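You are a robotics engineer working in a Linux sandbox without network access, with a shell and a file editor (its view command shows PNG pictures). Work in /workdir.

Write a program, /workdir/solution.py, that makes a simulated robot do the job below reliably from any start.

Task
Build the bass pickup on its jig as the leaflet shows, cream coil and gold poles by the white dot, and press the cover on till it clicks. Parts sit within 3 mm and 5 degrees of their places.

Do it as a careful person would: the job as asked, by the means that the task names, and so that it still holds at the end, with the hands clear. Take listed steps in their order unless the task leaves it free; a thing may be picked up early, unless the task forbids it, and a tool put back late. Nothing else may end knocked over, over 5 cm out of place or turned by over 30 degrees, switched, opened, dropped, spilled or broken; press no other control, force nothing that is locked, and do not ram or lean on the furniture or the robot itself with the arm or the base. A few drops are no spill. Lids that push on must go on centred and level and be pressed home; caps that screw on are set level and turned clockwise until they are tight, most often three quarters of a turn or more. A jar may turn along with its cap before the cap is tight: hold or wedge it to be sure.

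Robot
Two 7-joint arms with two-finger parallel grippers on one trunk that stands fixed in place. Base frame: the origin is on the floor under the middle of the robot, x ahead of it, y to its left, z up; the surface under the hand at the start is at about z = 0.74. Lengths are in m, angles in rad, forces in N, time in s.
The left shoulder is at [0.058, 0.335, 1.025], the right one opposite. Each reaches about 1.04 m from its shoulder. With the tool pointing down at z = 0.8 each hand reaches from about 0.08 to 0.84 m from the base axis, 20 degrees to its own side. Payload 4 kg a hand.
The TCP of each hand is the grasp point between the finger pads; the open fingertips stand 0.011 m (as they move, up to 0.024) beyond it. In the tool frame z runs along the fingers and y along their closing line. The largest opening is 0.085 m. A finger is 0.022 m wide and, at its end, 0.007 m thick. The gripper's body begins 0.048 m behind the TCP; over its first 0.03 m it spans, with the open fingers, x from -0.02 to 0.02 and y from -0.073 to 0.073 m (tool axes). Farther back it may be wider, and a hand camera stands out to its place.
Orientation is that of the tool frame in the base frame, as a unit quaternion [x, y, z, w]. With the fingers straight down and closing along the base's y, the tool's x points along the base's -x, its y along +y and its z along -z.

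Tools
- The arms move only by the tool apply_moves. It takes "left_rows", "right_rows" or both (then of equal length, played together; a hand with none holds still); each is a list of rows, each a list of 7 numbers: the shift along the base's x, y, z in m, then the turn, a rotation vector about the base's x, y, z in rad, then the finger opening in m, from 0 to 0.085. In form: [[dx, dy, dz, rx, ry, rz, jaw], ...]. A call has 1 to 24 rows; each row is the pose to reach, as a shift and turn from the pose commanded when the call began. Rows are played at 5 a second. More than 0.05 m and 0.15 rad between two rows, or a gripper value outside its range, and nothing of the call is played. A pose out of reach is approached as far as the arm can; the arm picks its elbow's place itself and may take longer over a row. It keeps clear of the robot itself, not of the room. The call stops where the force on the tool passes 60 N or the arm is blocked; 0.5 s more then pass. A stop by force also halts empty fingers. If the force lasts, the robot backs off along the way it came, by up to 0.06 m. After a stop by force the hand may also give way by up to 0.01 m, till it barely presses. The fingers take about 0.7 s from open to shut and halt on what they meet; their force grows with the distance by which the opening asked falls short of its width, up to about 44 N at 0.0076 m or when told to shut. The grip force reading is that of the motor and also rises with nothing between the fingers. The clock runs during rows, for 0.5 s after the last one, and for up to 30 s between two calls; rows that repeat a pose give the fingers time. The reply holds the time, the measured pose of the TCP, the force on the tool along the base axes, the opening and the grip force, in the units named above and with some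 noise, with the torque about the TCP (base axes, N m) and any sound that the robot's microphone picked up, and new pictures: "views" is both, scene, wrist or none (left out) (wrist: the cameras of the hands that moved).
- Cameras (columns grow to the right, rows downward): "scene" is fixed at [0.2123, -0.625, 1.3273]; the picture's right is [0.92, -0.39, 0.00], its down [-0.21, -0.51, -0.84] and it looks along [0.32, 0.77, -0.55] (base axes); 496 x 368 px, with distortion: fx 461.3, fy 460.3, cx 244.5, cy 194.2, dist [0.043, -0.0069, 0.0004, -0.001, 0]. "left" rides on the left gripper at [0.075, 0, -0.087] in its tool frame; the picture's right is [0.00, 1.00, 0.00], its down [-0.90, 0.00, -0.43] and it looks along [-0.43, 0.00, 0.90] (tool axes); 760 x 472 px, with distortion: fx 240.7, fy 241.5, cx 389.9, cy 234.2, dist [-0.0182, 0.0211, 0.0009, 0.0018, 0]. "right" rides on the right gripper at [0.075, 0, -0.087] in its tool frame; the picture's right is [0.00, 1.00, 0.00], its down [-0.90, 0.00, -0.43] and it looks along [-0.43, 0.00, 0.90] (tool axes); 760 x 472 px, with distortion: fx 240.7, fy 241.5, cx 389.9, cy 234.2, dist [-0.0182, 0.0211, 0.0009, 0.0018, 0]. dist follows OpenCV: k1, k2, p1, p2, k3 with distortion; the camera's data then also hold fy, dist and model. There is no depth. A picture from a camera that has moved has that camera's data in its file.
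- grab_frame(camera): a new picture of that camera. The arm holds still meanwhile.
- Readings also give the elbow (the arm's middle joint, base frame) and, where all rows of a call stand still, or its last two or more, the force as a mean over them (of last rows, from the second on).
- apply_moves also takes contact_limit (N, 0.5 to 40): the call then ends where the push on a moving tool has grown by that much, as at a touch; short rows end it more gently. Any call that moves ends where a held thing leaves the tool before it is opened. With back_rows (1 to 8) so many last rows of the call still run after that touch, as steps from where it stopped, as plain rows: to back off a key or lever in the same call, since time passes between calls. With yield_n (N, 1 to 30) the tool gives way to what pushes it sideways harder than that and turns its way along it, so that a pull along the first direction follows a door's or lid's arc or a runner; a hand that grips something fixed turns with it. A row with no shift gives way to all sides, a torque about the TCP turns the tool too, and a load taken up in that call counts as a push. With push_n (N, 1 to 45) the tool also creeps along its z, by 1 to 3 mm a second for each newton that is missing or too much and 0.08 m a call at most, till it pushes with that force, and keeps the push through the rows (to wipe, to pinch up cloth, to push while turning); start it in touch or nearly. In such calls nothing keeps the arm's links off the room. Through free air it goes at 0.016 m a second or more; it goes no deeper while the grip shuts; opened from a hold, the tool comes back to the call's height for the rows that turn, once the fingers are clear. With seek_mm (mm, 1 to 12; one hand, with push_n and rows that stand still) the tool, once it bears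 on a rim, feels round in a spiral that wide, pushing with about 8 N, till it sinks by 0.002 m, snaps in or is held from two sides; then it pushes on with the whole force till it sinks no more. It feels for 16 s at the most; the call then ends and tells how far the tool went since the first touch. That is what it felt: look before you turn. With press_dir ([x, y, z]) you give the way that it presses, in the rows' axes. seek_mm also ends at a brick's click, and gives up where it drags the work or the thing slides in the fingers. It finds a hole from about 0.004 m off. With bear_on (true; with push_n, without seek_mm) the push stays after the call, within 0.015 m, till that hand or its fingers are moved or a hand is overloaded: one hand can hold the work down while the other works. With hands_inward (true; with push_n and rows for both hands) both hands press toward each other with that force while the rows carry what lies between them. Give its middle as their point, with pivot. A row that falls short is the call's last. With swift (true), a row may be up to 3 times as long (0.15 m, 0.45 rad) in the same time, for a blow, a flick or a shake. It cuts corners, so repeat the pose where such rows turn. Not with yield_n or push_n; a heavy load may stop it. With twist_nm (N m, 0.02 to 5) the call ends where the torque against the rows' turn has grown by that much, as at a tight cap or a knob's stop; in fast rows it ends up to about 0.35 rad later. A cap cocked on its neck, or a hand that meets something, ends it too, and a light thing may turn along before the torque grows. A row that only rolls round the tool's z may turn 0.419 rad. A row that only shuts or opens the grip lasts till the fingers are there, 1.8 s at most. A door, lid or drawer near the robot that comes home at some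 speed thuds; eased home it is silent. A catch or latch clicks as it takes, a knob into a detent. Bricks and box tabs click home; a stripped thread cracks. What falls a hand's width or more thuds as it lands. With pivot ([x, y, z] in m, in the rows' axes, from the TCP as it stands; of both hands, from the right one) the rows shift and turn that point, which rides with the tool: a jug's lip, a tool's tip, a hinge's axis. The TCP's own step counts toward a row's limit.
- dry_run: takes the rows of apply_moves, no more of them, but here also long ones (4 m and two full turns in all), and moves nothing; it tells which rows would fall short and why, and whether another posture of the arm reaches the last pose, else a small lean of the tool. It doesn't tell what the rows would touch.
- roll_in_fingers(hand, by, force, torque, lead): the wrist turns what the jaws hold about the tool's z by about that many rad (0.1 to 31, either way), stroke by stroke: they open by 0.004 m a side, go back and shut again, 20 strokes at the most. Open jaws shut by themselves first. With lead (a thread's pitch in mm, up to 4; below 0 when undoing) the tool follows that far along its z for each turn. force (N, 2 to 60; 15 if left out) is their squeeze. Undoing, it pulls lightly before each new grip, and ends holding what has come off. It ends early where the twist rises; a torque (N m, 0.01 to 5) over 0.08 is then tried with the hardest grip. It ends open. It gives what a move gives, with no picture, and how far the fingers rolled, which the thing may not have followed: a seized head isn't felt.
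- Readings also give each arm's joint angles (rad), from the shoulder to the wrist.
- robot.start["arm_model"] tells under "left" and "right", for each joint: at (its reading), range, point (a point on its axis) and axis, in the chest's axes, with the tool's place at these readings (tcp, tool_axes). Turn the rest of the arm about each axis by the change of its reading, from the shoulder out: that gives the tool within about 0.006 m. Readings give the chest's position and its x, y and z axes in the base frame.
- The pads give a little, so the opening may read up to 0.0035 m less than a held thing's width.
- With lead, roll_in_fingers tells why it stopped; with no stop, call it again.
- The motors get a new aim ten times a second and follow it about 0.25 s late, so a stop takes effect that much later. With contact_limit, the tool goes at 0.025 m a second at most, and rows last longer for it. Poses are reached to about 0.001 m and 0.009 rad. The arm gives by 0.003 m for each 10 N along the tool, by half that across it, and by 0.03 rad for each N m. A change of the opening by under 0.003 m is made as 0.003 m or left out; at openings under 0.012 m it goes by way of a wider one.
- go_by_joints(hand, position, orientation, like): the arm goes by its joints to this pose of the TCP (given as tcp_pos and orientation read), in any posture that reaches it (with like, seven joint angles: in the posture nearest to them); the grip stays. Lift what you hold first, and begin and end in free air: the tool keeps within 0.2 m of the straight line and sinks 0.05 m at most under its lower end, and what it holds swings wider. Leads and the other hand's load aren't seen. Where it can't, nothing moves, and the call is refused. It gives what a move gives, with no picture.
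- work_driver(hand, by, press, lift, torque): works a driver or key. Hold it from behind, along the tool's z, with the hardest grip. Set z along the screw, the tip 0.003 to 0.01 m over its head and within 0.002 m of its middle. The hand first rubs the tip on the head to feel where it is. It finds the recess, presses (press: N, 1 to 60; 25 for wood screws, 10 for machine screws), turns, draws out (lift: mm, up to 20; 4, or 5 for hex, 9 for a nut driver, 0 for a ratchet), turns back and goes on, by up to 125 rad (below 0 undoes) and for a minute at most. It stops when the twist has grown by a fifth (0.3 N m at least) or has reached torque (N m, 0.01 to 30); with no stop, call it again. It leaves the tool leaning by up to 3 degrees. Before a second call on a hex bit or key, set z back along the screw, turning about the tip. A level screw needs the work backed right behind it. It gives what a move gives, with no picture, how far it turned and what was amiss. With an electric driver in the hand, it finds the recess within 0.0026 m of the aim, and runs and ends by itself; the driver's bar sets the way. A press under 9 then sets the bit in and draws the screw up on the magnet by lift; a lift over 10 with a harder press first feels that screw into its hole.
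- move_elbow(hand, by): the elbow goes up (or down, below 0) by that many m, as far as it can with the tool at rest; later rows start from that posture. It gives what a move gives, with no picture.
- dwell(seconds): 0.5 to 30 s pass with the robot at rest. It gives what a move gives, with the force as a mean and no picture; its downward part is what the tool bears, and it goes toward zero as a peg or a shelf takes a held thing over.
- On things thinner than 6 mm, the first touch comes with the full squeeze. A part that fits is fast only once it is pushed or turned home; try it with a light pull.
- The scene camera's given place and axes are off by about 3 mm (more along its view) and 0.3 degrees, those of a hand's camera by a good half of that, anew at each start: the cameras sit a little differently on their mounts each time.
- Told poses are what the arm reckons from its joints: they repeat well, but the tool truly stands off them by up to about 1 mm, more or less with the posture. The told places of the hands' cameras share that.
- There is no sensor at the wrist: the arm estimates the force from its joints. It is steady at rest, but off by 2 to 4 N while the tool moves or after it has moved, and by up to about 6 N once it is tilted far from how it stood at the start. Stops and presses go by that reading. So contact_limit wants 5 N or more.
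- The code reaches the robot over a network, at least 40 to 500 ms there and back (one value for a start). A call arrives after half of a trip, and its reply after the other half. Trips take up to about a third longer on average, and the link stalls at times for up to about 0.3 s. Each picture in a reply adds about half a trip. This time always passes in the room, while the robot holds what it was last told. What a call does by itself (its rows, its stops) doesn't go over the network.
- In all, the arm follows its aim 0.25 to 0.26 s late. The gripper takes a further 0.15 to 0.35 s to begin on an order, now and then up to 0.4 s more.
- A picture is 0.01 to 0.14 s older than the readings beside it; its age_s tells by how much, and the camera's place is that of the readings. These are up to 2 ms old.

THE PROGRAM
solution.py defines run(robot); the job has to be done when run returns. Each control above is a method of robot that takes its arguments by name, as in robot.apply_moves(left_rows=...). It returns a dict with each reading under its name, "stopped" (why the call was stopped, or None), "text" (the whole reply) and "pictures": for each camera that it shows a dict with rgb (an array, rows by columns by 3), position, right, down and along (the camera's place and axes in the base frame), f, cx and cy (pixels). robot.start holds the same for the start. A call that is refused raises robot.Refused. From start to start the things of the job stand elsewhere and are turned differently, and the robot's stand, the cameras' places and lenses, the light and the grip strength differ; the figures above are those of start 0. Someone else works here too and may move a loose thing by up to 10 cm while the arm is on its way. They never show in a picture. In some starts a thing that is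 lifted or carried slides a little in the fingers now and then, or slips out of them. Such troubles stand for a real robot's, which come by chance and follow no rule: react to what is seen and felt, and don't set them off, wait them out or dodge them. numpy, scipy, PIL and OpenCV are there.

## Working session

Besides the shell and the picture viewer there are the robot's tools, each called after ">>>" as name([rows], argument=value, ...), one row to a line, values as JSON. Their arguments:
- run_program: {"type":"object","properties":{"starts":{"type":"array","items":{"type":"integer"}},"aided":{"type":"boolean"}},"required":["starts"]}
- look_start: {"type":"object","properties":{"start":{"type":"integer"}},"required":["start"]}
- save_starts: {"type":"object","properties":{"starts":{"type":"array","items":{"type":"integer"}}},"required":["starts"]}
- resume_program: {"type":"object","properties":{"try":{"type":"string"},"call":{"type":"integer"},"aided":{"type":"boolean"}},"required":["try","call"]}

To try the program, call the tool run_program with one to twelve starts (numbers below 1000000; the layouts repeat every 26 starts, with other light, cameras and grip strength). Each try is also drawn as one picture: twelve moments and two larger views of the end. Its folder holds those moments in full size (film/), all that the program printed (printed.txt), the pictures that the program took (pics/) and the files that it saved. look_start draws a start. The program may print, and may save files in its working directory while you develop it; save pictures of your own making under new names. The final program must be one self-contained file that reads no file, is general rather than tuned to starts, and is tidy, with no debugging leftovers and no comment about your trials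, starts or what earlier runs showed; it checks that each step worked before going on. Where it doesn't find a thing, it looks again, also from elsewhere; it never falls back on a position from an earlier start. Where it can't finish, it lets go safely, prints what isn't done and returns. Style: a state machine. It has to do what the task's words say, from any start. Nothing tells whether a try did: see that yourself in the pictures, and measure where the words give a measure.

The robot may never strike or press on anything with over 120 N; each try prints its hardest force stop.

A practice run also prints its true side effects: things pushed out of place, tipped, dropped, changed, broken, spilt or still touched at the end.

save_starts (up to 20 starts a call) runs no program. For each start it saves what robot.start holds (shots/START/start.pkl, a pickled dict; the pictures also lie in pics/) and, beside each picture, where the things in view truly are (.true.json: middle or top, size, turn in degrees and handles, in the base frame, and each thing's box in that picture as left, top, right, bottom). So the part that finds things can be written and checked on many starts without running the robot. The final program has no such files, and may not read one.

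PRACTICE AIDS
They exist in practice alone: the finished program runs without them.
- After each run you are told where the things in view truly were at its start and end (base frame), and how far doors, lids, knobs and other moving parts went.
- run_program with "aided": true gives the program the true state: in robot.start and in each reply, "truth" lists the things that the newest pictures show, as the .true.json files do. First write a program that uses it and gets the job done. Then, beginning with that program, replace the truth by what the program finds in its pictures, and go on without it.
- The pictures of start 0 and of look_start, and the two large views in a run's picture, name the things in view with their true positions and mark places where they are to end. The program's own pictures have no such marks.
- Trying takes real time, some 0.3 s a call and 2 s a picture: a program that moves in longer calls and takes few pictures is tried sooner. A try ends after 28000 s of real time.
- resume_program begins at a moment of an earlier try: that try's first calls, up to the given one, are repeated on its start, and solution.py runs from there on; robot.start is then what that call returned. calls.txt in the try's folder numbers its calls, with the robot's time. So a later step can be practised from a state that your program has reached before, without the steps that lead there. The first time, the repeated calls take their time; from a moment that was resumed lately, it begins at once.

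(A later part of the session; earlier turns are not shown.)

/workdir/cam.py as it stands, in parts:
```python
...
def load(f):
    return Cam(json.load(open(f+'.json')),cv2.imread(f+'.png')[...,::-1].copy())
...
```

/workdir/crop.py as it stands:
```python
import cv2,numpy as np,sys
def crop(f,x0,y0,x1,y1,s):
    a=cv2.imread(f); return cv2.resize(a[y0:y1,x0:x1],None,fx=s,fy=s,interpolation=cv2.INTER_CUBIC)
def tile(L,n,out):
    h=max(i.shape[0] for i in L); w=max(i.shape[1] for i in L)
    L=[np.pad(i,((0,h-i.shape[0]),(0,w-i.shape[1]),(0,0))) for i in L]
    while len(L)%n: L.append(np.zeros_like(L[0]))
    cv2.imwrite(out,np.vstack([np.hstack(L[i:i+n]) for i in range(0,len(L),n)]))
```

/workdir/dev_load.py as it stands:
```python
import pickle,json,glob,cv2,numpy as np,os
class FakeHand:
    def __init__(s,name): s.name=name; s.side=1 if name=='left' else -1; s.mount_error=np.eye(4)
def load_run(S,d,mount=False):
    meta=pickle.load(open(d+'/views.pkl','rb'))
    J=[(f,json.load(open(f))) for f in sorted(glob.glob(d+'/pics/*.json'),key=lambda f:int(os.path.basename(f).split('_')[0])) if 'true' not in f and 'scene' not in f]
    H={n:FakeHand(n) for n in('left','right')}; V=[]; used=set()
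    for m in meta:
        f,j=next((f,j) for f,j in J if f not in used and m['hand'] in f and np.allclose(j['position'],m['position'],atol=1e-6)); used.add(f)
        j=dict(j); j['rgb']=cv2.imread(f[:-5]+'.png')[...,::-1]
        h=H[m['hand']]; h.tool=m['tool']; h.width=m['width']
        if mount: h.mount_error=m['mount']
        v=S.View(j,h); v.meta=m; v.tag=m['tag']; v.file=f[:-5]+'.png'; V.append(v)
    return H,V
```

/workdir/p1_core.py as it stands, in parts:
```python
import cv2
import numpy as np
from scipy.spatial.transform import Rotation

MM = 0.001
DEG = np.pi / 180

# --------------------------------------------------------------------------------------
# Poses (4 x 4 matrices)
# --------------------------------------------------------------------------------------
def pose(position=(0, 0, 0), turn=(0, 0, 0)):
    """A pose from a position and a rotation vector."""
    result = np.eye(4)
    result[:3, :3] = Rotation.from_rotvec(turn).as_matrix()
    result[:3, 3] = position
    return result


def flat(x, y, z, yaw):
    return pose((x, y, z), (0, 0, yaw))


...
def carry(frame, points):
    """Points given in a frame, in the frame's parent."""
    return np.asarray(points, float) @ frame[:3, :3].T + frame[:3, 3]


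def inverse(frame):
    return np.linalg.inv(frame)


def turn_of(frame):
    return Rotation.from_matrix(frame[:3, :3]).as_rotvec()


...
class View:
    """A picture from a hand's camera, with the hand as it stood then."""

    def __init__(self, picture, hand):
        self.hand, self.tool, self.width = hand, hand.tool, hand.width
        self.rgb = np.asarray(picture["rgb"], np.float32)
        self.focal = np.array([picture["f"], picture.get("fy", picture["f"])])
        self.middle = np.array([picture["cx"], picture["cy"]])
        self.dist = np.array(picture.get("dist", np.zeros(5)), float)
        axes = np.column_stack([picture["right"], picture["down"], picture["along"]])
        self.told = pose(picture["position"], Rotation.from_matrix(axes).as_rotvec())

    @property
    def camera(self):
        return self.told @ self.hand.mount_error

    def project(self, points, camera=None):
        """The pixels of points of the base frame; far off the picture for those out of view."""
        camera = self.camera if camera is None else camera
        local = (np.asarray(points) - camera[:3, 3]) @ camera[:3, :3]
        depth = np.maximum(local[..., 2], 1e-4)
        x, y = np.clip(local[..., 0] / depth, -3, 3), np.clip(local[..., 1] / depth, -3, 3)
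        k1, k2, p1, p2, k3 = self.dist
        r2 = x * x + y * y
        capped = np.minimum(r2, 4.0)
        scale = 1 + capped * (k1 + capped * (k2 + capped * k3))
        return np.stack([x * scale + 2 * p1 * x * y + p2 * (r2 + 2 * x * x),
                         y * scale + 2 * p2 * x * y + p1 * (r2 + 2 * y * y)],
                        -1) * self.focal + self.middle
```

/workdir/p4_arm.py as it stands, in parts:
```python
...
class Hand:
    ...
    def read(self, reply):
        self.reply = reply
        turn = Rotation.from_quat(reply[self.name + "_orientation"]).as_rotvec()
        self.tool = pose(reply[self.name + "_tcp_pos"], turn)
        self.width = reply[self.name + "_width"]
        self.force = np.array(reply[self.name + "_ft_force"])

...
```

```bash
cd /workdir; python3 - <<'E'
s=open('p1_core.py').read()
s=s[:s.index('# --------------------------------------------------------------------------------------\n# Pictures')]
s=s.replace('''import cv2
import numpy as np
from scipy.spatial.transform import Rotation
''','''from dataclasses import dataclass, field
from functools import cached_property
from itertools import product

import cv2
import numpy as np
from scipy.optimize import least_squares
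from scipy.spatial.transform import Rotation
''')
open('p1_core.py','w').write(s.rstrip()+'\n')
E
cat > p2_shapes.py <<'E'


# --------------------------------------------------------------------------------------
# Shapes. A thing's frame lies in the middle of its foot, with x along its length.
# An edge sample is a row of 10: point, tangent, outward direction, and whether the inner
# side is the brighter (1), the darker (-1) or either (0).
# --------------------------------------------------------------------------------------

HOLE_ROW = np.array([-28.5, -9.5, 9.5, 28.5]) * MM
ROW_OFFSET = 11.3 * MM
POLE_RADIUS = 4.75 * MM
POLE_LENGTH = 22 * MM


def ring(x, y, z, radius, count, shade=0):
    angle = (np.arange(count) + 0.5) * 2 * np.pi / count
    cos, sin, zero = np.cos(angle), np.sin(angle), np.zeros(count)
    return np.column_stack([x + radius * cos, y + radius * sin, zero + z,
                            -sin, cos, zero, cos, sin, zero, zero + shade])


def outline(corners, z, spacing, spare=1.5 * MM):
    """Samples along a counter-clockwise polygon, clear of its corners."""
    rows = []
    for start, end in zip(corners, np.roll(corners, -1, 0)):
        length = np.linalg.norm(end - start)
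        tx, ty = (end - start) / length
        for run in np.linspace(spare, length - spare, max(3, int(length / spacing))):
            rows.append([start[0] + tx * run, start[1] + ty * run, z, tx, ty, 0, ty, -tx, 0, 0])
    return np.array(rows)


def rectangle(half_x, half_y):
    return np.array([(1, -1), (1, 1), (-1, 1), (-1, -1)]) * (half_x, half_y)


def box(low, high):
    return np.array(list(product(*zip(low, high))))


def coil_outline():
    rows = []
    for sx, sy in product((-1, 1), repeat=2):
        arc = ring(sx * 34 * MM, sy * 2 * MM, 13 * MM, 9 * MM, 16)
        rows.append(arc[(arc[:, 6] * sx > 0) & (arc[:, 7] * sy > 0)])
    straight = outline(rectangle(34 * MM, 11 * MM), 13 * MM, 4 * MM)
    return np.vstack(rows + [straight[straight[:, 6] == 0]])


def holes(xs, ys, z, radius, count, shade=-1):
    return np.vstack([ring(x, y, z, radius, count, shade) for x in xs for y in ys])


@dataclass(eq=False)
class Shape:
    """A block with an outline (rim), marks on its top and a colour relative to the table's."""
    name: str
    size: np.ndarray
    face: float
    colour: tuple
    rim: np.ndarray
    wall: float = 0.0
    marks: np.ndarray = field(default_factory=lambda: np.zeros((0, 10)))

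    def edges(self, eye):
        """What shows from the eye: where a wall faces it, the outline is that wall's foot."""
        rim = self.rim.copy()
        rim[((eye - rim[:, :3]) * rim[:, 6:9]).sum(1) > 0, 2] -= self.wall
        return np.vstack([rim, self.marks])

    def corners(self, margin=0.0):
        half = self.size[:2] / 2 + margin
        return box((*-half, 0), (*half, self.size[2]))


class Pole(Shape):
    def edges(self, eye):
        """The ends that show from the eye and the two sides of the barrel."""
        toward = eye[:2] / max(np.linalg.norm(eye[:2]), 1e-9)
        rows = []
        for end, shoulder, shows in ((POLE_LENGTH, POLE_LENGTH - MM, eye[2] > POLE_LENGTH + 0.02),
                                     (0, MM, eye[2] < -0.02)):
            circle = ring(0, 0, shoulder, POLE_RADIUS, 20)
            if shows:
                rows += [circle, ring(0, 0, end, POLE_RADIUS - MM, 12)]
            else:
                rows.append(circle[circle[:, 6:8] @ toward > 0.3])
        slant = np.linalg.norm(eye[:2]) / np.linalg.norm(eye)
        for sign, z in product((-1, 1), np.linspace(2 * MM, 20 * MM, int(12 * slant))):
            nx, ny = -sign * toward[1], sign * toward[0]
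            rows.append([[nx * POLE_RADIUS, ny * POLE_RADIUS, z, 0, 0, 1, nx, ny, 0, 0]])
        return np.vstack(rows)


def millimetres(*values):
    return np.array(values, float) * MM


# A colour is a range each of brightness, of red over green and of green over blue.
PLATE_CORNERS = millimetres((46, -25), (46, -7), (60, -7), (60, 7), (46, 7), (46, 25))
COIL_MARKS = np.vstack([holes(HOLE_ROW, [0], 13 * MM, 5.05 * MM, 16),
                        holes(millimetres(-38.2, 38.2), [0], 13 * MM, 1.9 * MM, 8)])
JIG_SCREWS = holes(millimetres(-69, 69), millimetres(-39, 39), 20.2 * MM, 3.5 * MM, 16, 1)
JIG_DOT = ring(0, 38 * MM, 20 * MM, 7 * MM, 32, 1)

JIG = Shape("jig", millimetres(160, 100, 20), 20 * MM, ((0.25, 0.85), (0.27, 0.85), (0.02, 0.36)),
            outline(rectangle(80 * MM, 50 * MM), 19.5 * MM, 8 * MM, 4 * MM), 19.5 * MM,
            np.vstack([JIG_SCREWS, JIG_DOT]))
HOLDER = Shape("pole holder", millimetres(144, 72, 15), 15 * MM,
               ((0.65, 1.4), (0.18, 0.45), (0.2, 0.46)),
               outline(rectangle(72 * MM, 36 * MM), 15 * MM, 6 * MM), 15 * MM)
PLATE = Shape("base plate", millimetres(120, 50, 17.5), 1.5 * MM,
              ((0.3, 2.5), (-0.15, 0.65), (0.42, 1.2)),
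              outline(np.vstack([PLATE_CORNERS, -PLATE_CORNERS]), 1.5 * MM, 3 * MM), 1.5 * MM,
              holes(millimetres(-54, 54), [0], 1.1 * MM, 2.5 * MM, 12, 0))
BAR = Shape("ferrite bar", millimetres(64, 12, 6), 6 * MM, ((0.3, 0.72), (-0.1, 0.14), (-0.15, 0.1)),
            outline(rectangle(32 * MM, 6 * MM), 6 * MM, 1.5 * MM), 6 * MM)
CREAM = Shape("cream coil", millimetres(86, 22, 13), 13 * MM, ((0.95, 2.5), (-0.1, 0.16), (0.09, 0.34)),
              coil_outline(), 0.6 * MM, COIL_MARKS)
BLACK = Shape("black coil", millimetres(86, 22, 13), 13 * MM, ((0.12, 0.52), (-0.12, 0.2), (-0.15, 0.16)),
              coil_outline(), 0.6 * MM, COIL_MARKS)
COVER = Shape("cover", millimetres(92, 50, 21), 21 * MM, ((0.25, 1.2), (0.85, 2.0), (-0.15, 0.15)),
              outline(rectangle(46 * MM, 25 * MM), 21 * MM, 4 * MM, 4 * MM), 21 * MM,
              holes(HOLE_ROW, (-ROW_OFFSET, ROW_OFFSET), 21 * MM, 5.6 * MM, 12))
GOLD = Pole("gold pole", millimetres(9.5, 9.5, 22), POLE_LENGTH,
            ((0.2, 2.5), (-0.15, 0.7), (0.3, 1.3)), ring(0, 0, POLE_LENGTH, POLE_RADIUS, 16))
SILVER = Pole("silver pole", GOLD.size, POLE_LENGTH,
              ((0.3, 2.5), (-0.15, 0.2), (-0.15, 0.2)), GOLD.rim)
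TABLE_COLOUR = ((0.5, 1.3), (-0.07, 0.09), (-0.08, 0.09))
PAPER_COLOUR = ((1.05, 2.5), (-0.1, 0.12), (-0.1, 0.2))


def tip_length(width):
    """How far the fingertips stand beyond the TCP at this opening."""
    return np.interp(width, millimetres(0, 22, 35, 50, 60, 70, 85),
                     millimetres(24, 24, 23.1, 21, 18.9, 16.3, 11.2))


def finger_hulls(width):
    """Corner points, in the tool frame, of each finger's pad, back and links."""
    gap, tip = width / 2, tip_length(width)
    pad = box((-11 * MM, gap, tip - 40 * MM), (11 * MM, gap + 7 * MM, tip))
    back = box((-9 * MM, gap + 7 * MM, tip - 50 * MM), (9 * MM, gap + 15 * MM, tip - 11 * MM))
    links = np.vstack([box((-19 * MM, gap + 2 * MM, tip - 46 * MM), (19 * MM, gap + 22 * MM, tip - 38 * MM)),
                       box((-20 * MM, 8 * MM, -70 * MM), (20 * MM, 73 * MM, -55 * MM))])
    return [hull * (1, sign, 1) for hull in (pad, back, links) for sign in (-1, 1)]
E
cat > p3_vision.py <<'E'


# --------------------------------------------------------------------------------------
# Pictures
# --------------------------------------------------------------------------------------

def sample(image, pixels, blend=cv2.INTER_LINEAR):
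    """The image at a 2D array of pixel positions; zero off the picture."""
    return cv2.remap(image, pixels.astype(np.float32), None, blend)


def likeness(tones, colour):
    """From 0 to 1: how well tones lie in the ranges of a colour."""
    low, high = np.array(colour, np.float32).T
    return np.clip(0.5 + np.minimum(tones - low, high - tones) / (0.12, 0.06, 0.06), 0, 1).min(-1)


class View:
    """A picture from a hand's camera, with the hand as it stood then."""

    def __init__(self, picture, hand):
        self.hand, self.tool, self.width = hand, hand.tool, hand.width
        self.rgb = np.asarray(picture["rgb"], np.float32)
        self.focal = np.array([picture["f"], picture.get("fy", picture["f"])])
        self.middle = np.array([picture["cx"], picture["cy"]])
        self.dist = np.array(picture.get("dist", np.zeros(5)), float)

    @property
    def camera(self):
        return self.tool @ self.hand.mount

    def project(self, points, camera=None):
        """The pixels of points of the base frame; far off the picture for those out of view."""
        camera = self.camera if camera is None else camera
        local = (np.asarray(points) - camera[:3, 3]) @ camera[:3, :3]
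        depth = np.maximum(local[..., 2], 1e-4)
        x, y = np.clip(local[..., 0] / depth, -3, 3), np.clip(local[..., 1] / depth, -3, 3)
        k1, k2, p1, p2, k3 = self.dist
        r2 = x * x + y * y
        capped = np.minimum(r2, 4.0)
        scale = 1 + capped * (k1 + capped * (k2 + capped * k3))
        return np.stack([x * scale + 2 * p1 * x * y + p2 * (r2 + 2 * x * x),
                         y * scale + 2 * p2 * x * y + p1 * (r2 + 2 * y * y)],
                        -1) * self.focal + self.middle

    def mask_without(self, hulls, mask):
        """A copy of the mask with the pictures of these convex bodies cut out."""
        mask = mask.copy()
        for hull in hulls:
            corners = cv2.convexHull(np.round(self.project(hull)).astype(np.int32))
            cv2.fillConvexPoly(mask, corners, 0)
        return mask

    @cached_property
    def clear(self):
        """1 where the gripper does not cover the picture."""
        mask = np.zeros(self.rgb.shape[:2], np.float32)
        palm = self.project(carry(self.tool, (0, 0, -40 * MM)))[1]
        mask[3:int(palm), 3:-3] = 1
        mask = self.mask_without([carry(self.tool, hull) for hull in finger_hulls(self.width)], mask)
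        return cv2.erode(mask, np.ones((3, 3), np.uint8))

    @cached_property
    def tones(self):
        """Brightness, red over green and green over blue, all relative to the table's grey."""
        rgb = cv2.GaussianBlur(self.rgb, (0, 0), 0.7)
        pixels = rgb[::4, ::4][self.clear[::4, ::4] > 0]
        peak = pixels.max(1)
        grey = pixels[(peak - pixels.min(1) < 0.3 * peak) & (peak > 50)]
        rgb = rgb / np.median(grey if len(grey) > 100 else pixels + 1, 0)
        bright = rgb.mean(2)
        return np.dstack([bright, (rgb[..., 0] - rgb[..., 1]) / (bright + 0.02),
                          (rgb[..., 1] - rgb[..., 2]) / (bright + 0.02)]).astype(np.float32)

    @cached_property
    def grain(self):
        return edge_field(self.rgb, 0.7)


def edge_field(rgb, blur):
    """Each pixel's edge direction as a doubled angle, 1 long on clear edges, 0 on plain areas."""
    level = np.sqrt(cv2.GaussianBlur(rgb, (0, 0), blur) + 10)
    gx, gy = (cv2.Sobel(level, -1, dx, 1 - dx) / 8 for dx in (1, 0))
    xx, yy, xy = (gx * gx).mean(2), (gy * gy).mean(2), (gx * gy).mean(2)
    return np.dstack([xx - yy, 2 * xy]) / (xx + yy + 0.012)[..., None]


# --------------------------------------------------------------------------------------
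# Fitting shapes to pictures
# --------------------------------------------------------------------------------------

def edges_in(view, shape, place, mask):
    """The shape's edge samples that are open to the view, their pixels and outward normals."""
    edges = shape.edges(carry(inverse(place), view.camera[:3, 3]))
    pixels, along, out = (view.project(carry(place, edges[:, :3] + 1e-4 * shift))
                          for shift in (0, edges[:, 3:6], edges[:, 6:9]))
    normals = (along - pixels)[:, ::-1] * (1, -1)
    normals /= np.linalg.norm(normals, axis=1, keepdims=True) + 1e-12
    normals *= np.where(((out - pixels) * normals).sum(1) < 0, -1, 1)[:, None]
    shown = sample(mask, pixels[None])[0] > 0.99
    return edges[shown], pixels[shown], normals[shown]


def agreement(views, shape, place, trials, hidden=()):
    """For each trial pose near a place: how well the pictures' edges bear it out (up to 1)."""
    total, count = np.zeros(len(trials)), 0
    for view in views:
        edges, _, normals = edges_in(view, shape, place, view.mask_without(hidden, view.clear))
        if len(edges):
            points = edges[:, :3] @ trials[:, :3, :3].transpose(0, 2, 1) + trials[:, None, :3, 3]
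            doubled = np.column_stack([normals[:, 0] ** 2 - normals[:, 1] ** 2, 2 * normals.prod(1)])
            total += (sample(view.grain, view.project(points)) * doubled).sum((1, 2))
            count += len(edges)
    return total / max(count, 20)


def support(views, shape, place, hidden=()):
    return agreement(views, shape, place, place[None], hidden)[0]


def comb(views, shape, place, ranges, hidden=()):
    """The best pose on a grid round a place; ranges holds (reach, step) for its own six axes."""
    steps = np.array(list(product(*(np.arange(-round(reach / step), round(reach / step) + 1) * step
                                    for reach, step in ranges))))
    moves = np.tile(np.eye(4), (len(steps), 1, 1))
    moves[:, :3, :3], moves[:, :3, 3] = Rotation.from_rotvec(steps[:, 3:]).as_matrix(), steps[:, :3]
    trials = place @ moves
    return trials[np.argmax(agreement(views, shape, place, trials, hidden))]


def nearest_edges(view, shape, place, reach, mask):
    """Edge samples paired with the strongest picture edge within reach (pixels) of each."""
    edges, pixels, normals = edges_in(view, shape, place, mask)
    if not len(edges):
        return edges[:, :3], pixels, normals
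    offsets = np.arange(-reach - 0.75, reach + 0.76, 0.25)
    profile = sample(view.rgb, pixels[:, None] + normals[:, None] * offsets[:, None], cv2.INTER_CUBIC)
    fall = profile[:, :-4] - profile[:, 4:]
    strength = np.where(edges[:, 9:] == 0, np.linalg.norm(fall, axis=2),
                        fall.sum(2) * edges[:, 9:] / np.sqrt(3))
    peak = strength.argmax(1)
    good = (peak > 0) & (peak < strength.shape[1] - 1) & (strength.max(1) > 6)
    before, at, after = (strength[good, peak[good] + step] for step in (-1, 0, 1))
    found = offsets[peak[good] + 2] + 0.125 * (before - after) / np.minimum(before - 2 * at + after, -1e-6)
    return edges[good, :3], pixels[good] + normals[good] * found[:, None], normals[good]


def refine(views, shape, place, spread, hidden=(), reaches=(2.5, 1.5, 1.25), expected=None):
    """Fits a pose to the edges; spread is how far it may stray from the expected, by axis."""
    expected = place if expected is None else expected
    masks = [view.mask_without(hidden, view.clear) for view in views]
    spread = np.maximum(spread, 1e-7)
    offset = inverse(expected) @ place
    guess = np.r_[offset[:3, 3], turn_of(offset)] / spread

    def placed(values):
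        return expected @ pose(*np.split(values * spread, 2))

    for reach in reaches:
        pairs = [nearest_edges(view, shape, placed(guess), reach, mask)
                 for view, mask in zip(views, masks)]

        def misses(values):
            trial = placed(values)
            off = np.concatenate([((view.project(carry(trial, points)) - pixels) * normals).sum(1)
                                  for view, (points, pixels, normals) in zip(views, pairs)])
            return np.r_[off / np.sqrt(0.25 + (off / (0.6 * reach)) ** 2), values]

        guess = least_squares(misses, guess, max_nfev=12).x
    return placed(guess)


def freedom(x=0.0, y=0.0, z=0.0, roll=0.0, pitch=0.0, yaw=0.0):
    """Six amounts from millimetres and degrees."""
    return np.array([x * MM, y * MM, z * MM, roll * DEG, pitch * DEG, yaw * DEG])


def grid(reach, step):
    return list(zip(reach, np.maximum(step, 1e-9)))


def colour_share(views, shape, place, colour):
    """How much of the middle line of a thing's top has this colour, in the view that shows most."""
    line = np.zeros((21, 3))
    if isinstance(shape, Pole):
        line[:, 2] = np.linspace(8 * MM, POLE_LENGTH, len(line))
    else:
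        line[:, 0], line[:, 2] = np.linspace(-0.36, 0.36, len(line)) * shape.size[0], shape.face
        line[:, 1] = np.resize((-0.36, 0.36), len(line)) * min(shape.size[1], 22 * MM)
    shares = [0.0]
    for view in views:
        pixels = view.project(carry(place, line))[None]
        shown = sample(view.clear, pixels)[0] > 0.99
        if shown.sum() > 5:
            shares.append(likeness(sample(view.tones, pixels)[0][shown], colour).mean())
    return max(shares)


def best_views(views, place, count):
    """The views that show a place from nearest and most from above."""
    around = carry(place, box((-0.012, -0.012, 0), (0.012, 0.012, 0.02)))
    rated = []
    for view in views:
        ray = view.camera[:3, 3] - place[:3, 3]
        if sample(view.clear, view.project(around)[None]).min() > 0.99:
            rated.append((np.linalg.norm(ray) ** 2 / ray[2], len(rated), view))
    return [view for *_, view in sorted(rated)[:count]]


# --------------------------------------------------------------------------------------
# Finding things on the table
# --------------------------------------------------------------------------------------

class Plan:
    """A grid over the table: rows run along the base's x, columns along its y."""

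    def __init__(self, low, high, cell):
        self.low, self.cell = np.array(low), cell
        self.xy = np.dstack(np.meshgrid(np.arange(low[0], high[0], cell),
                                        np.arange(low[1], high[1], cell), indexing="ij"))

    def seen(self, view, z):
        """The pixel of each cell at this height, and how well the view shows it."""
        points = np.dstack([self.xy, np.full(self.xy.shape[:2], z)])
        pixels = view.project(points).astype(np.float32)
        ray = view.camera[:3, 3] - points
        steep = ray[..., 2] / np.linalg.norm(ray, axis=2)
        shown = sample(cv2.erode(view.clear, np.ones((7, 7), np.uint8)), pixels)
        return pixels, (shown * np.where(steep > 0.5, steep ** 4, 0)).astype(np.float32)

    def blend(self, views, z, layer):
        """The mean over the views of layer(view, pixels)."""
        total, weights = 0, 0.05
        for view in views:
            pixels, weight = self.seen(view, z)
            if weight.any():
                values = np.atleast_3d(layer(view, pixels))
                total, weights = total + values * weight[..., None], weights + weight[..., None]
        return (total / weights).astype(np.float32)

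    def cells(self, points):
        """Column and row of points of the base frame."""
        return ((np.asarray(points)[..., :2] - self.low) / self.cell)[..., ::-1]

    def cover(self, image, points, value):
        corners = cv2.convexHull(np.round(self.cells(points)).astype(np.int32))
        cv2.fillConvexPoly(image, corners, value)

    def peaks(self, score, apart, floor, count):
        """The strongest local maxima, as (row, column)."""
        size = 2 * int(apart / self.cell) + 1
        top = (score >= cv2.dilate(score, np.ones((size, size), np.uint8))) & (score > floor)
        return sorted(zip(*np.nonzero(top)), key=lambda cell: -score[cell])[:count]


@dataclass(eq=False)
class Thing:
    shape: Shape
    place: np.ndarray

    def corners(self, margin=0.0):
        return carry(self.place, self.shape.corners(margin))

    @property
    def middle(self):
        return carry(self.place, (0, 0, self.shape.size[2] / 2))


def find_block(views, plan, shape, floor, taken):
    """The best match of a flat part that lies at this height, off the things already taken."""
    tint = plan.blend(views, floor + shape.face,
                      lambda view, pixels: likeness(sample(view.tones, pixels), shape.colour))[..., 0]
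    for thing in taken:
        plan.cover(tint, thing.corners(), 0)
    reach = int((shape.size[0] / 2 + 12 * MM) / plan.cell)
    x, y = np.mgrid[-reach:reach + 1, -reach:reach + 1] * plan.cell
    yaws, scores = np.arange(0, np.pi, 7.5 * DEG), []
    for yaw in yaws:
        outside = np.maximum(abs(x * np.cos(yaw) + y * np.sin(yaw)) - shape.size[0] / 2,
                             abs(y * np.cos(yaw) - x * np.sin(yaw)) - shape.size[1] / 2)
        inner, border = outside < 0, (outside > MM) & (outside < 8 * MM)
        scores.append(cv2.filter2D(tint, -1, inner / inner.sum() - border / border.sum(),
                                   borderType=cv2.BORDER_CONSTANT))
    best, found = 0.4, None
    for cell in plan.peaks(np.max(scores, 0), 15 * MM, 0.2, 4):
        place = flat(*plan.xy[cell], floor, yaws[np.argmax([score[cell] for score in scores])])
        near = best_views(views, place, 3)
        if near:
            place = comb(near, shape, place, grid(freedom(7.5, 4.5, yaw=7.5), freedom(1.5, 1.5, yaw=1.5)))
            place = refine(near, shape, place, freedom(3, 3, yaw=3))
            merit = support(near, shape, place)
            if merit > best and colour_share(near, shape, place, shape.colour) > 0.3:
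                best, found = merit, Thing(shape, place)
    return found
E
cat > t7.py <<'E'
import sys,time
exec(open('p1_core.py').read()+open('p2_shapes.py').read()+open('p3_vision.py').read())
S=sys.modules['__main__']
from dev_load import *
from crop import tile
H,V=load_run(S,'runs/008_start26')
L=[]
h=H['left']; h.mount=pose((.075,0,-.0875),(-.348,-.349,1.545))@pose((-.0021,.0005,-.0012),(-.0007,-.0028,.0036))
for f,w in zip(sorted(glob.glob('runs/006_start0/pics/*.png'))[3:],(85.1,60.3,40.3,20.4,10.4,0)):
    j=json.load(open(f[:-4]+'.json')); j['rgb']=cv2.imread(f)[...,::-1]; h.width=w*MM
    h.mount=pose((.075,0,-.0875),(-.348,-.349,1.545))@pose((.0006,.0025,.0015),(.0006,.0036,.0046))
    v=View(j,h); im=np.clip(v.rgb[...,::-1]*1.5,0,255).astype(np.uint8); c=v.clear.astype(np.uint8); im[(cv2.dilate(c,np.ones((3,3)))-c)>0]=(0,255,0); L.append(im[220:440,60:720])
tile(L,2,'v/a.png')
E
python3 t7.py
```

```text
(no output)
```

View /workdir/v/a.png

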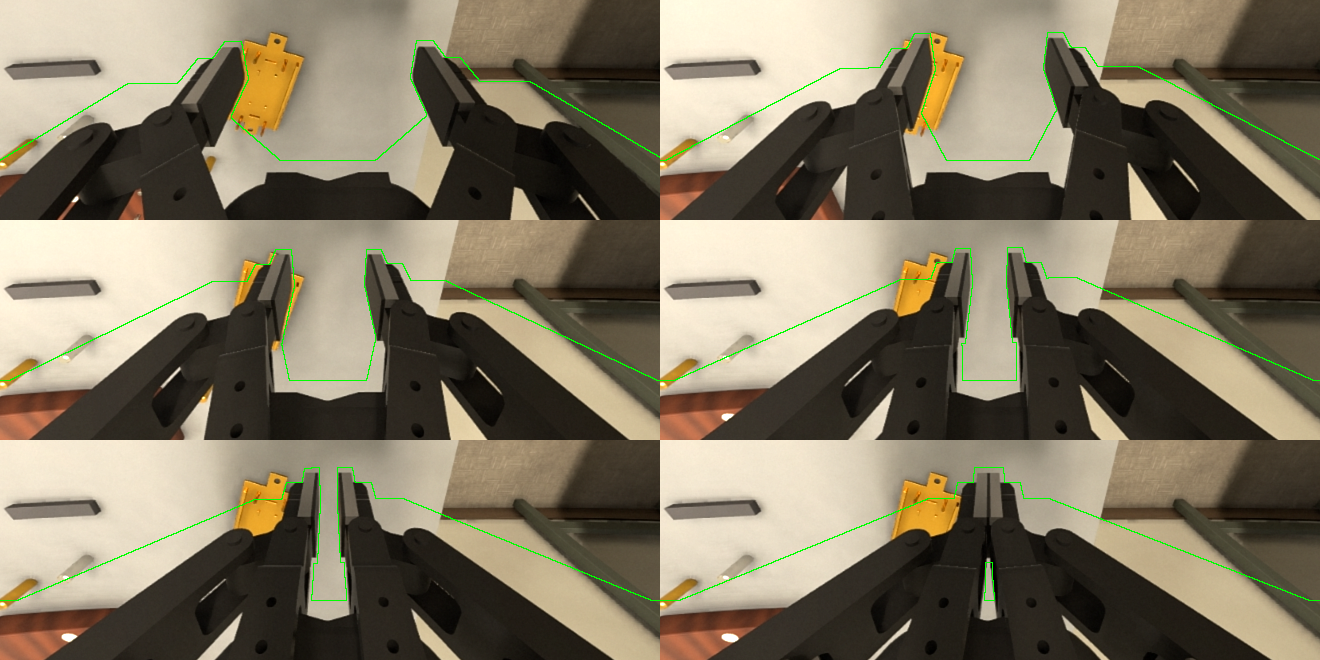

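```bash
cd /workdir && ls && cat p1_core.py p2_shapes.py
```

```text
base.py
cam.py
crop.py
dev_collect.py
dev_load.py
dev_log.py
fit0.py
lst.py
lst.txt
p1_core.py
p2_shapes.py
p3_vision.py
p4_arm.py
pics
runs
shots
solution.py
start0
t1.py
t2.py
t3.py
t4.py
t5.py
t6.py
t7.py
v
x005.npy
from dataclasses import dataclass, field
from functools import cached_property
from itertools import product

import cv2
import numpy as np
from scipy.optimize import least_squares
from scipy.spatial.transform import Rotation

MM = 0.001
DEG = np.pi / 180


# --------------------------------------------------------------------------------------
# Poses (4 x 4 matrices)
# --------------------------------------------------------------------------------------

def pose(position=(0, 0, 0), turn=(0, 0, 0)):
    """A pose from a position and a rotation vector."""
    result = np.eye(4)
    result[:3, :3] = Rotation.from_rotvec(turn).as_matrix()
    result[:3, 3] = position
    return result


def flat(x, y, z, yaw):
    return pose((x, y, z), (0, 0, yaw))


def shifted(start, shift):
    """The pose moved along the base's axes."""
    return pose(shift) @ start


def raised(start, height):
    return shifted(start, (0, 0, height))


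def carry(frame, points):
    """Points given in a frame, in the frame's parent."""
    return np.asarray(points, float) @ frame[:3, :3].T + frame[:3, 3]


def inverse(frame):
    return np.linalg.inv(frame)


def turn_of(frame):
    return Rotation.from_matrix(frame[:3, :3]).as_rotvec()


def yaw_of(frame):
    return np.arctan2(frame[1, 0], frame[0, 0])


def tilt_of(frame):
    """The angle between a frame's z and the vertical, whichever end is up."""
    return np.arccos(min(1.0, abs(frame[2, 2])))


def wrapped(angle, period=2 * np.pi):
    return (angle + period / 2) % period - period / 2


POINTING_DOWN = pose(turn=(0, np.pi, 0))


def tool_pose(position, yaw, lean=(0, 0)):
    """The tool pointing down, turned by yaw, with its tip then swung along lean (x, y; rad)."""
    return pose(position, (lean[1], -lean[0], 0)) @ flat(0, 0, 0, yaw) @ POINTING_DOWN


def tool_angles(tool):
    """The yaw and the lean of a tool pose."""
    out = tool[:2, 2]
    lean = out * np.arccos(np.clip(-tool[2, 2], -1, 1)) / max(np.linalg.norm(out), 1e-9)
    return yaw_of(pose(turn=(-lean[1], lean[0], 0)) @ tool @ POINTING_DOWN), lean


# --------------------------------------------------------------------------------------
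# Shapes. A thing's frame lies in the middle of its foot, with x along its length.
# An edge sample is a row of 10: point, tangent, outward direction, and whether the inner
# side is the brighter (1), the darker (-1) or either (0).
# --------------------------------------------------------------------------------------

HOLE_ROW = np.array([-28.5, -9.5, 9.5, 28.5]) * MM
ROW_OFFSET = 11.3 * MM
POLE_RADIUS = 4.75 * MM
POLE_LENGTH = 22 * MM


def ring(x, y, z, radius, count, shade=0):
    angle = (np.arange(count) + 0.5) * 2 * np.pi / count
    cos, sin, zero = np.cos(angle), np.sin(angle), np.zeros(count)
    return np.column_stack([x + radius * cos, y + radius * sin, zero + z,
                            -sin, cos, zero, cos, sin, zero, zero + shade])


def outline(corners, z, spacing, spare=1.5 * MM):
    """Samples along a counter-clockwise polygon, clear of its corners."""
    rows = []
    for start, end in zip(corners, np.roll(corners, -1, 0)):
        length = np.linalg.norm(end - start)
        tx, ty = (end - start) / length
        for run in np.linspace(spare, length - spare, max(3, int(length / spacing))):
            rows.append([start[0] + tx * run, start[1] + ty * run, z, tx, ty, 0, ty, -tx, 0, 0])
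    return np.array(rows)


def rectangle(half_x, half_y):
    return np.array([(1, -1), (1, 1), (-1, 1), (-1, -1)]) * (half_x, half_y)


def box(low, high):
    return np.array(list(product(*zip(low, high))))


def coil_outline():
    rows = []
    for sx, sy in product((-1, 1), repeat=2):
        arc = ring(sx * 34 * MM, sy * 2 * MM, 13 * MM, 9 * MM, 16)
        rows.append(arc[(arc[:, 6] * sx > 0) & (arc[:, 7] * sy > 0)])
    straight = outline(rectangle(34 * MM, 11 * MM), 13 * MM, 4 * MM)
    return np.vstack(rows + [straight[straight[:, 6] == 0]])


def holes(xs, ys, z, radius, count, shade=-1):
    return np.vstack([ring(x, y, z, radius, count, shade) for x in xs for y in ys])


@dataclass(eq=False)
class Shape:
    """A block with an outline (rim), marks on its top and a colour relative to the table's."""
    name: str
    size: np.ndarray
    face: float
    colour: tuple
    rim: np.ndarray
    wall: float = 0.0
    marks: np.ndarray = field(default_factory=lambda: np.zeros((0, 10)))

    def edges(self, eye):
        """What shows from the eye: where a wall faces it, the outline is that wall's foot."""
        rim = self.rim.copy()
        rim[((eye - rim[:, :3]) * rim[:, 6:9]).sum(1) > 0, 2] -= self.wall
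        return np.vstack([rim, self.marks])

    def corners(self, margin=0.0):
        half = self.size[:2] / 2 + margin
        return box((*-half, 0), (*half, self.size[2]))


class Pole(Shape):
    def edges(self, eye):
        """The ends that show from the eye and the two sides of the barrel."""
        toward = eye[:2] / max(np.linalg.norm(eye[:2]), 1e-9)
        rows = []
        for end, shoulder, shows in ((POLE_LENGTH, POLE_LENGTH - MM, eye[2] > POLE_LENGTH + 0.02),
                                     (0, MM, eye[2] < -0.02)):
            circle = ring(0, 0, shoulder, POLE_RADIUS, 20)
            if shows:
                rows += [circle, ring(0, 0, end, POLE_RADIUS - MM, 12)]
            else:
                rows.append(circle[circle[:, 6:8] @ toward > 0.3])
        slant = np.linalg.norm(eye[:2]) / np.linalg.norm(eye)
        for sign, z in product((-1, 1), np.linspace(2 * MM, 20 * MM, int(12 * slant))):
            nx, ny = -sign * toward[1], sign * toward[0]
            rows.append([[nx * POLE_RADIUS, ny * POLE_RADIUS, z, 0, 0, 1, nx, ny, 0, 0]])
        return np.vstack(rows)


def millimetres(*values):
    return np.array(values, float) * MM


# A colour is a range each of brightness, of red over green and of green over blue.
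PLATE_CORNERS = millimetres((46, -25), (46, -7), (60, -7), (60, 7), (46, 7), (46, 25))
COIL_MARKS = np.vstack([holes(HOLE_ROW, [0], 13 * MM, 5.05 * MM, 16),
                        holes(millimetres(-38.2, 38.2), [0], 13 * MM, 1.9 * MM, 8)])
JIG_SCREWS = holes(millimetres(-69, 69), millimetres(-39, 39), 20.2 * MM, 3.5 * MM, 16, 1)
JIG_DOT = ring(0, 38 * MM, 20 * MM, 7 * MM, 32, 1)

JIG = Shape("jig", millimetres(160, 100, 20), 20 * MM, ((0.25, 0.85), (0.27, 0.85), (0.02, 0.36)),
            outline(rectangle(80 * MM, 50 * MM), 19.5 * MM, 8 * MM, 4 * MM), 19.5 * MM,
            np.vstack([JIG_SCREWS, JIG_DOT]))
HOLDER = Shape("pole holder", millimetres(144, 72, 15), 15 * MM,
               ((0.65, 1.4), (0.18, 0.45), (0.2, 0.46)),
               outline(rectangle(72 * MM, 36 * MM), 15 * MM, 6 * MM), 15 * MM)
PLATE = Shape("base plate", millimetres(120, 50, 17.5), 1.5 * MM,
              ((0.3, 2.5), (-0.15, 0.65), (0.42, 1.2)),
              outline(np.vstack([PLATE_CORNERS, -PLATE_CORNERS]), 1.5 * MM, 3 * MM), 1.5 * MM,
              holes(millimetres(-54, 54), [0], 1.1 * MM, 2.5 * MM, 12, 0))
BAR = Shape("ferrite bar", millimetres(64, 12, 6), 6 * MM, ((0.3, 0.72), (-0.1, 0.14), (-0.15, 0.1)),
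            outline(rectangle(32 * MM, 6 * MM), 6 * MM, 1.5 * MM), 6 * MM)
CREAM = Shape("cream coil", millimetres(86, 22, 13), 13 * MM, ((0.95, 2.5), (-0.1, 0.16), (0.09, 0.34)),
              coil_outline(), 0.6 * MM, COIL_MARKS)
BLACK = Shape("black coil", millimetres(86, 22, 13), 13 * MM, ((0.12, 0.52), (-0.12, 0.2), (-0.15, 0.16)),
              coil_outline(), 0.6 * MM, COIL_MARKS)
COVER = Shape("cover", millimetres(92, 50, 21), 21 * MM, ((0.25, 1.2), (0.85, 2.0), (-0.15, 0.15)),
              outline(rectangle(46 * MM, 25 * MM), 21 * MM, 4 * MM, 4 * MM), 21 * MM,
              holes(HOLE_ROW, (-ROW_OFFSET, ROW_OFFSET), 21 * MM, 5.6 * MM, 12))
GOLD = Pole("gold pole", millimetres(9.5, 9.5, 22), POLE_LENGTH,
            ((0.2, 2.5), (-0.15, 0.7), (0.3, 1.3)), ring(0, 0, POLE_LENGTH, POLE_RADIUS, 16))
SILVER = Pole("silver pole", GOLD.size, POLE_LENGTH,
              ((0.3, 2.5), (-0.15, 0.2), (-0.15, 0.2)), GOLD.rim)
TABLE_COLOUR = ((0.5, 1.3), (-0.07, 0.09), (-0.08, 0.09))
PAPER_COLOUR = ((1.05, 2.5), (-0.1, 0.12), (-0.1, 0.2))


def tip_length(width):
    """How far the fingertips stand beyond the TCP at this opening."""
    return np.interp(width, millimetres(0, 22, 35, 50, 60, 70, 85),
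                     millimetres(24, 24, 23.1, 21, 18.9, 16.3, 11.2))


def finger_hulls(width):
    """Corner points, in the tool frame, of each finger's pad, back and links."""
    gap, tip = width / 2, tip_length(width)
    pad = box((-11 * MM, gap, tip - 40 * MM), (11 * MM, gap + 7 * MM, tip))
    back = box((-9 * MM, gap + 7 * MM, tip - 50 * MM), (9 * MM, gap + 15 * MM, tip - 11 * MM))
    links = np.vstack([box((-19 * MM, gap + 2 * MM, tip - 46 * MM), (19 * MM, gap + 22 * MM, tip - 38 * MM)),
                       box((-20 * MM, 8 * MM, -70 * MM), (20 * MM, 73 * MM, -55 * MM))])
    return [hull * (1, sign, 1) for hull in (pad, back, links) for sign in (-1, 1)]
```

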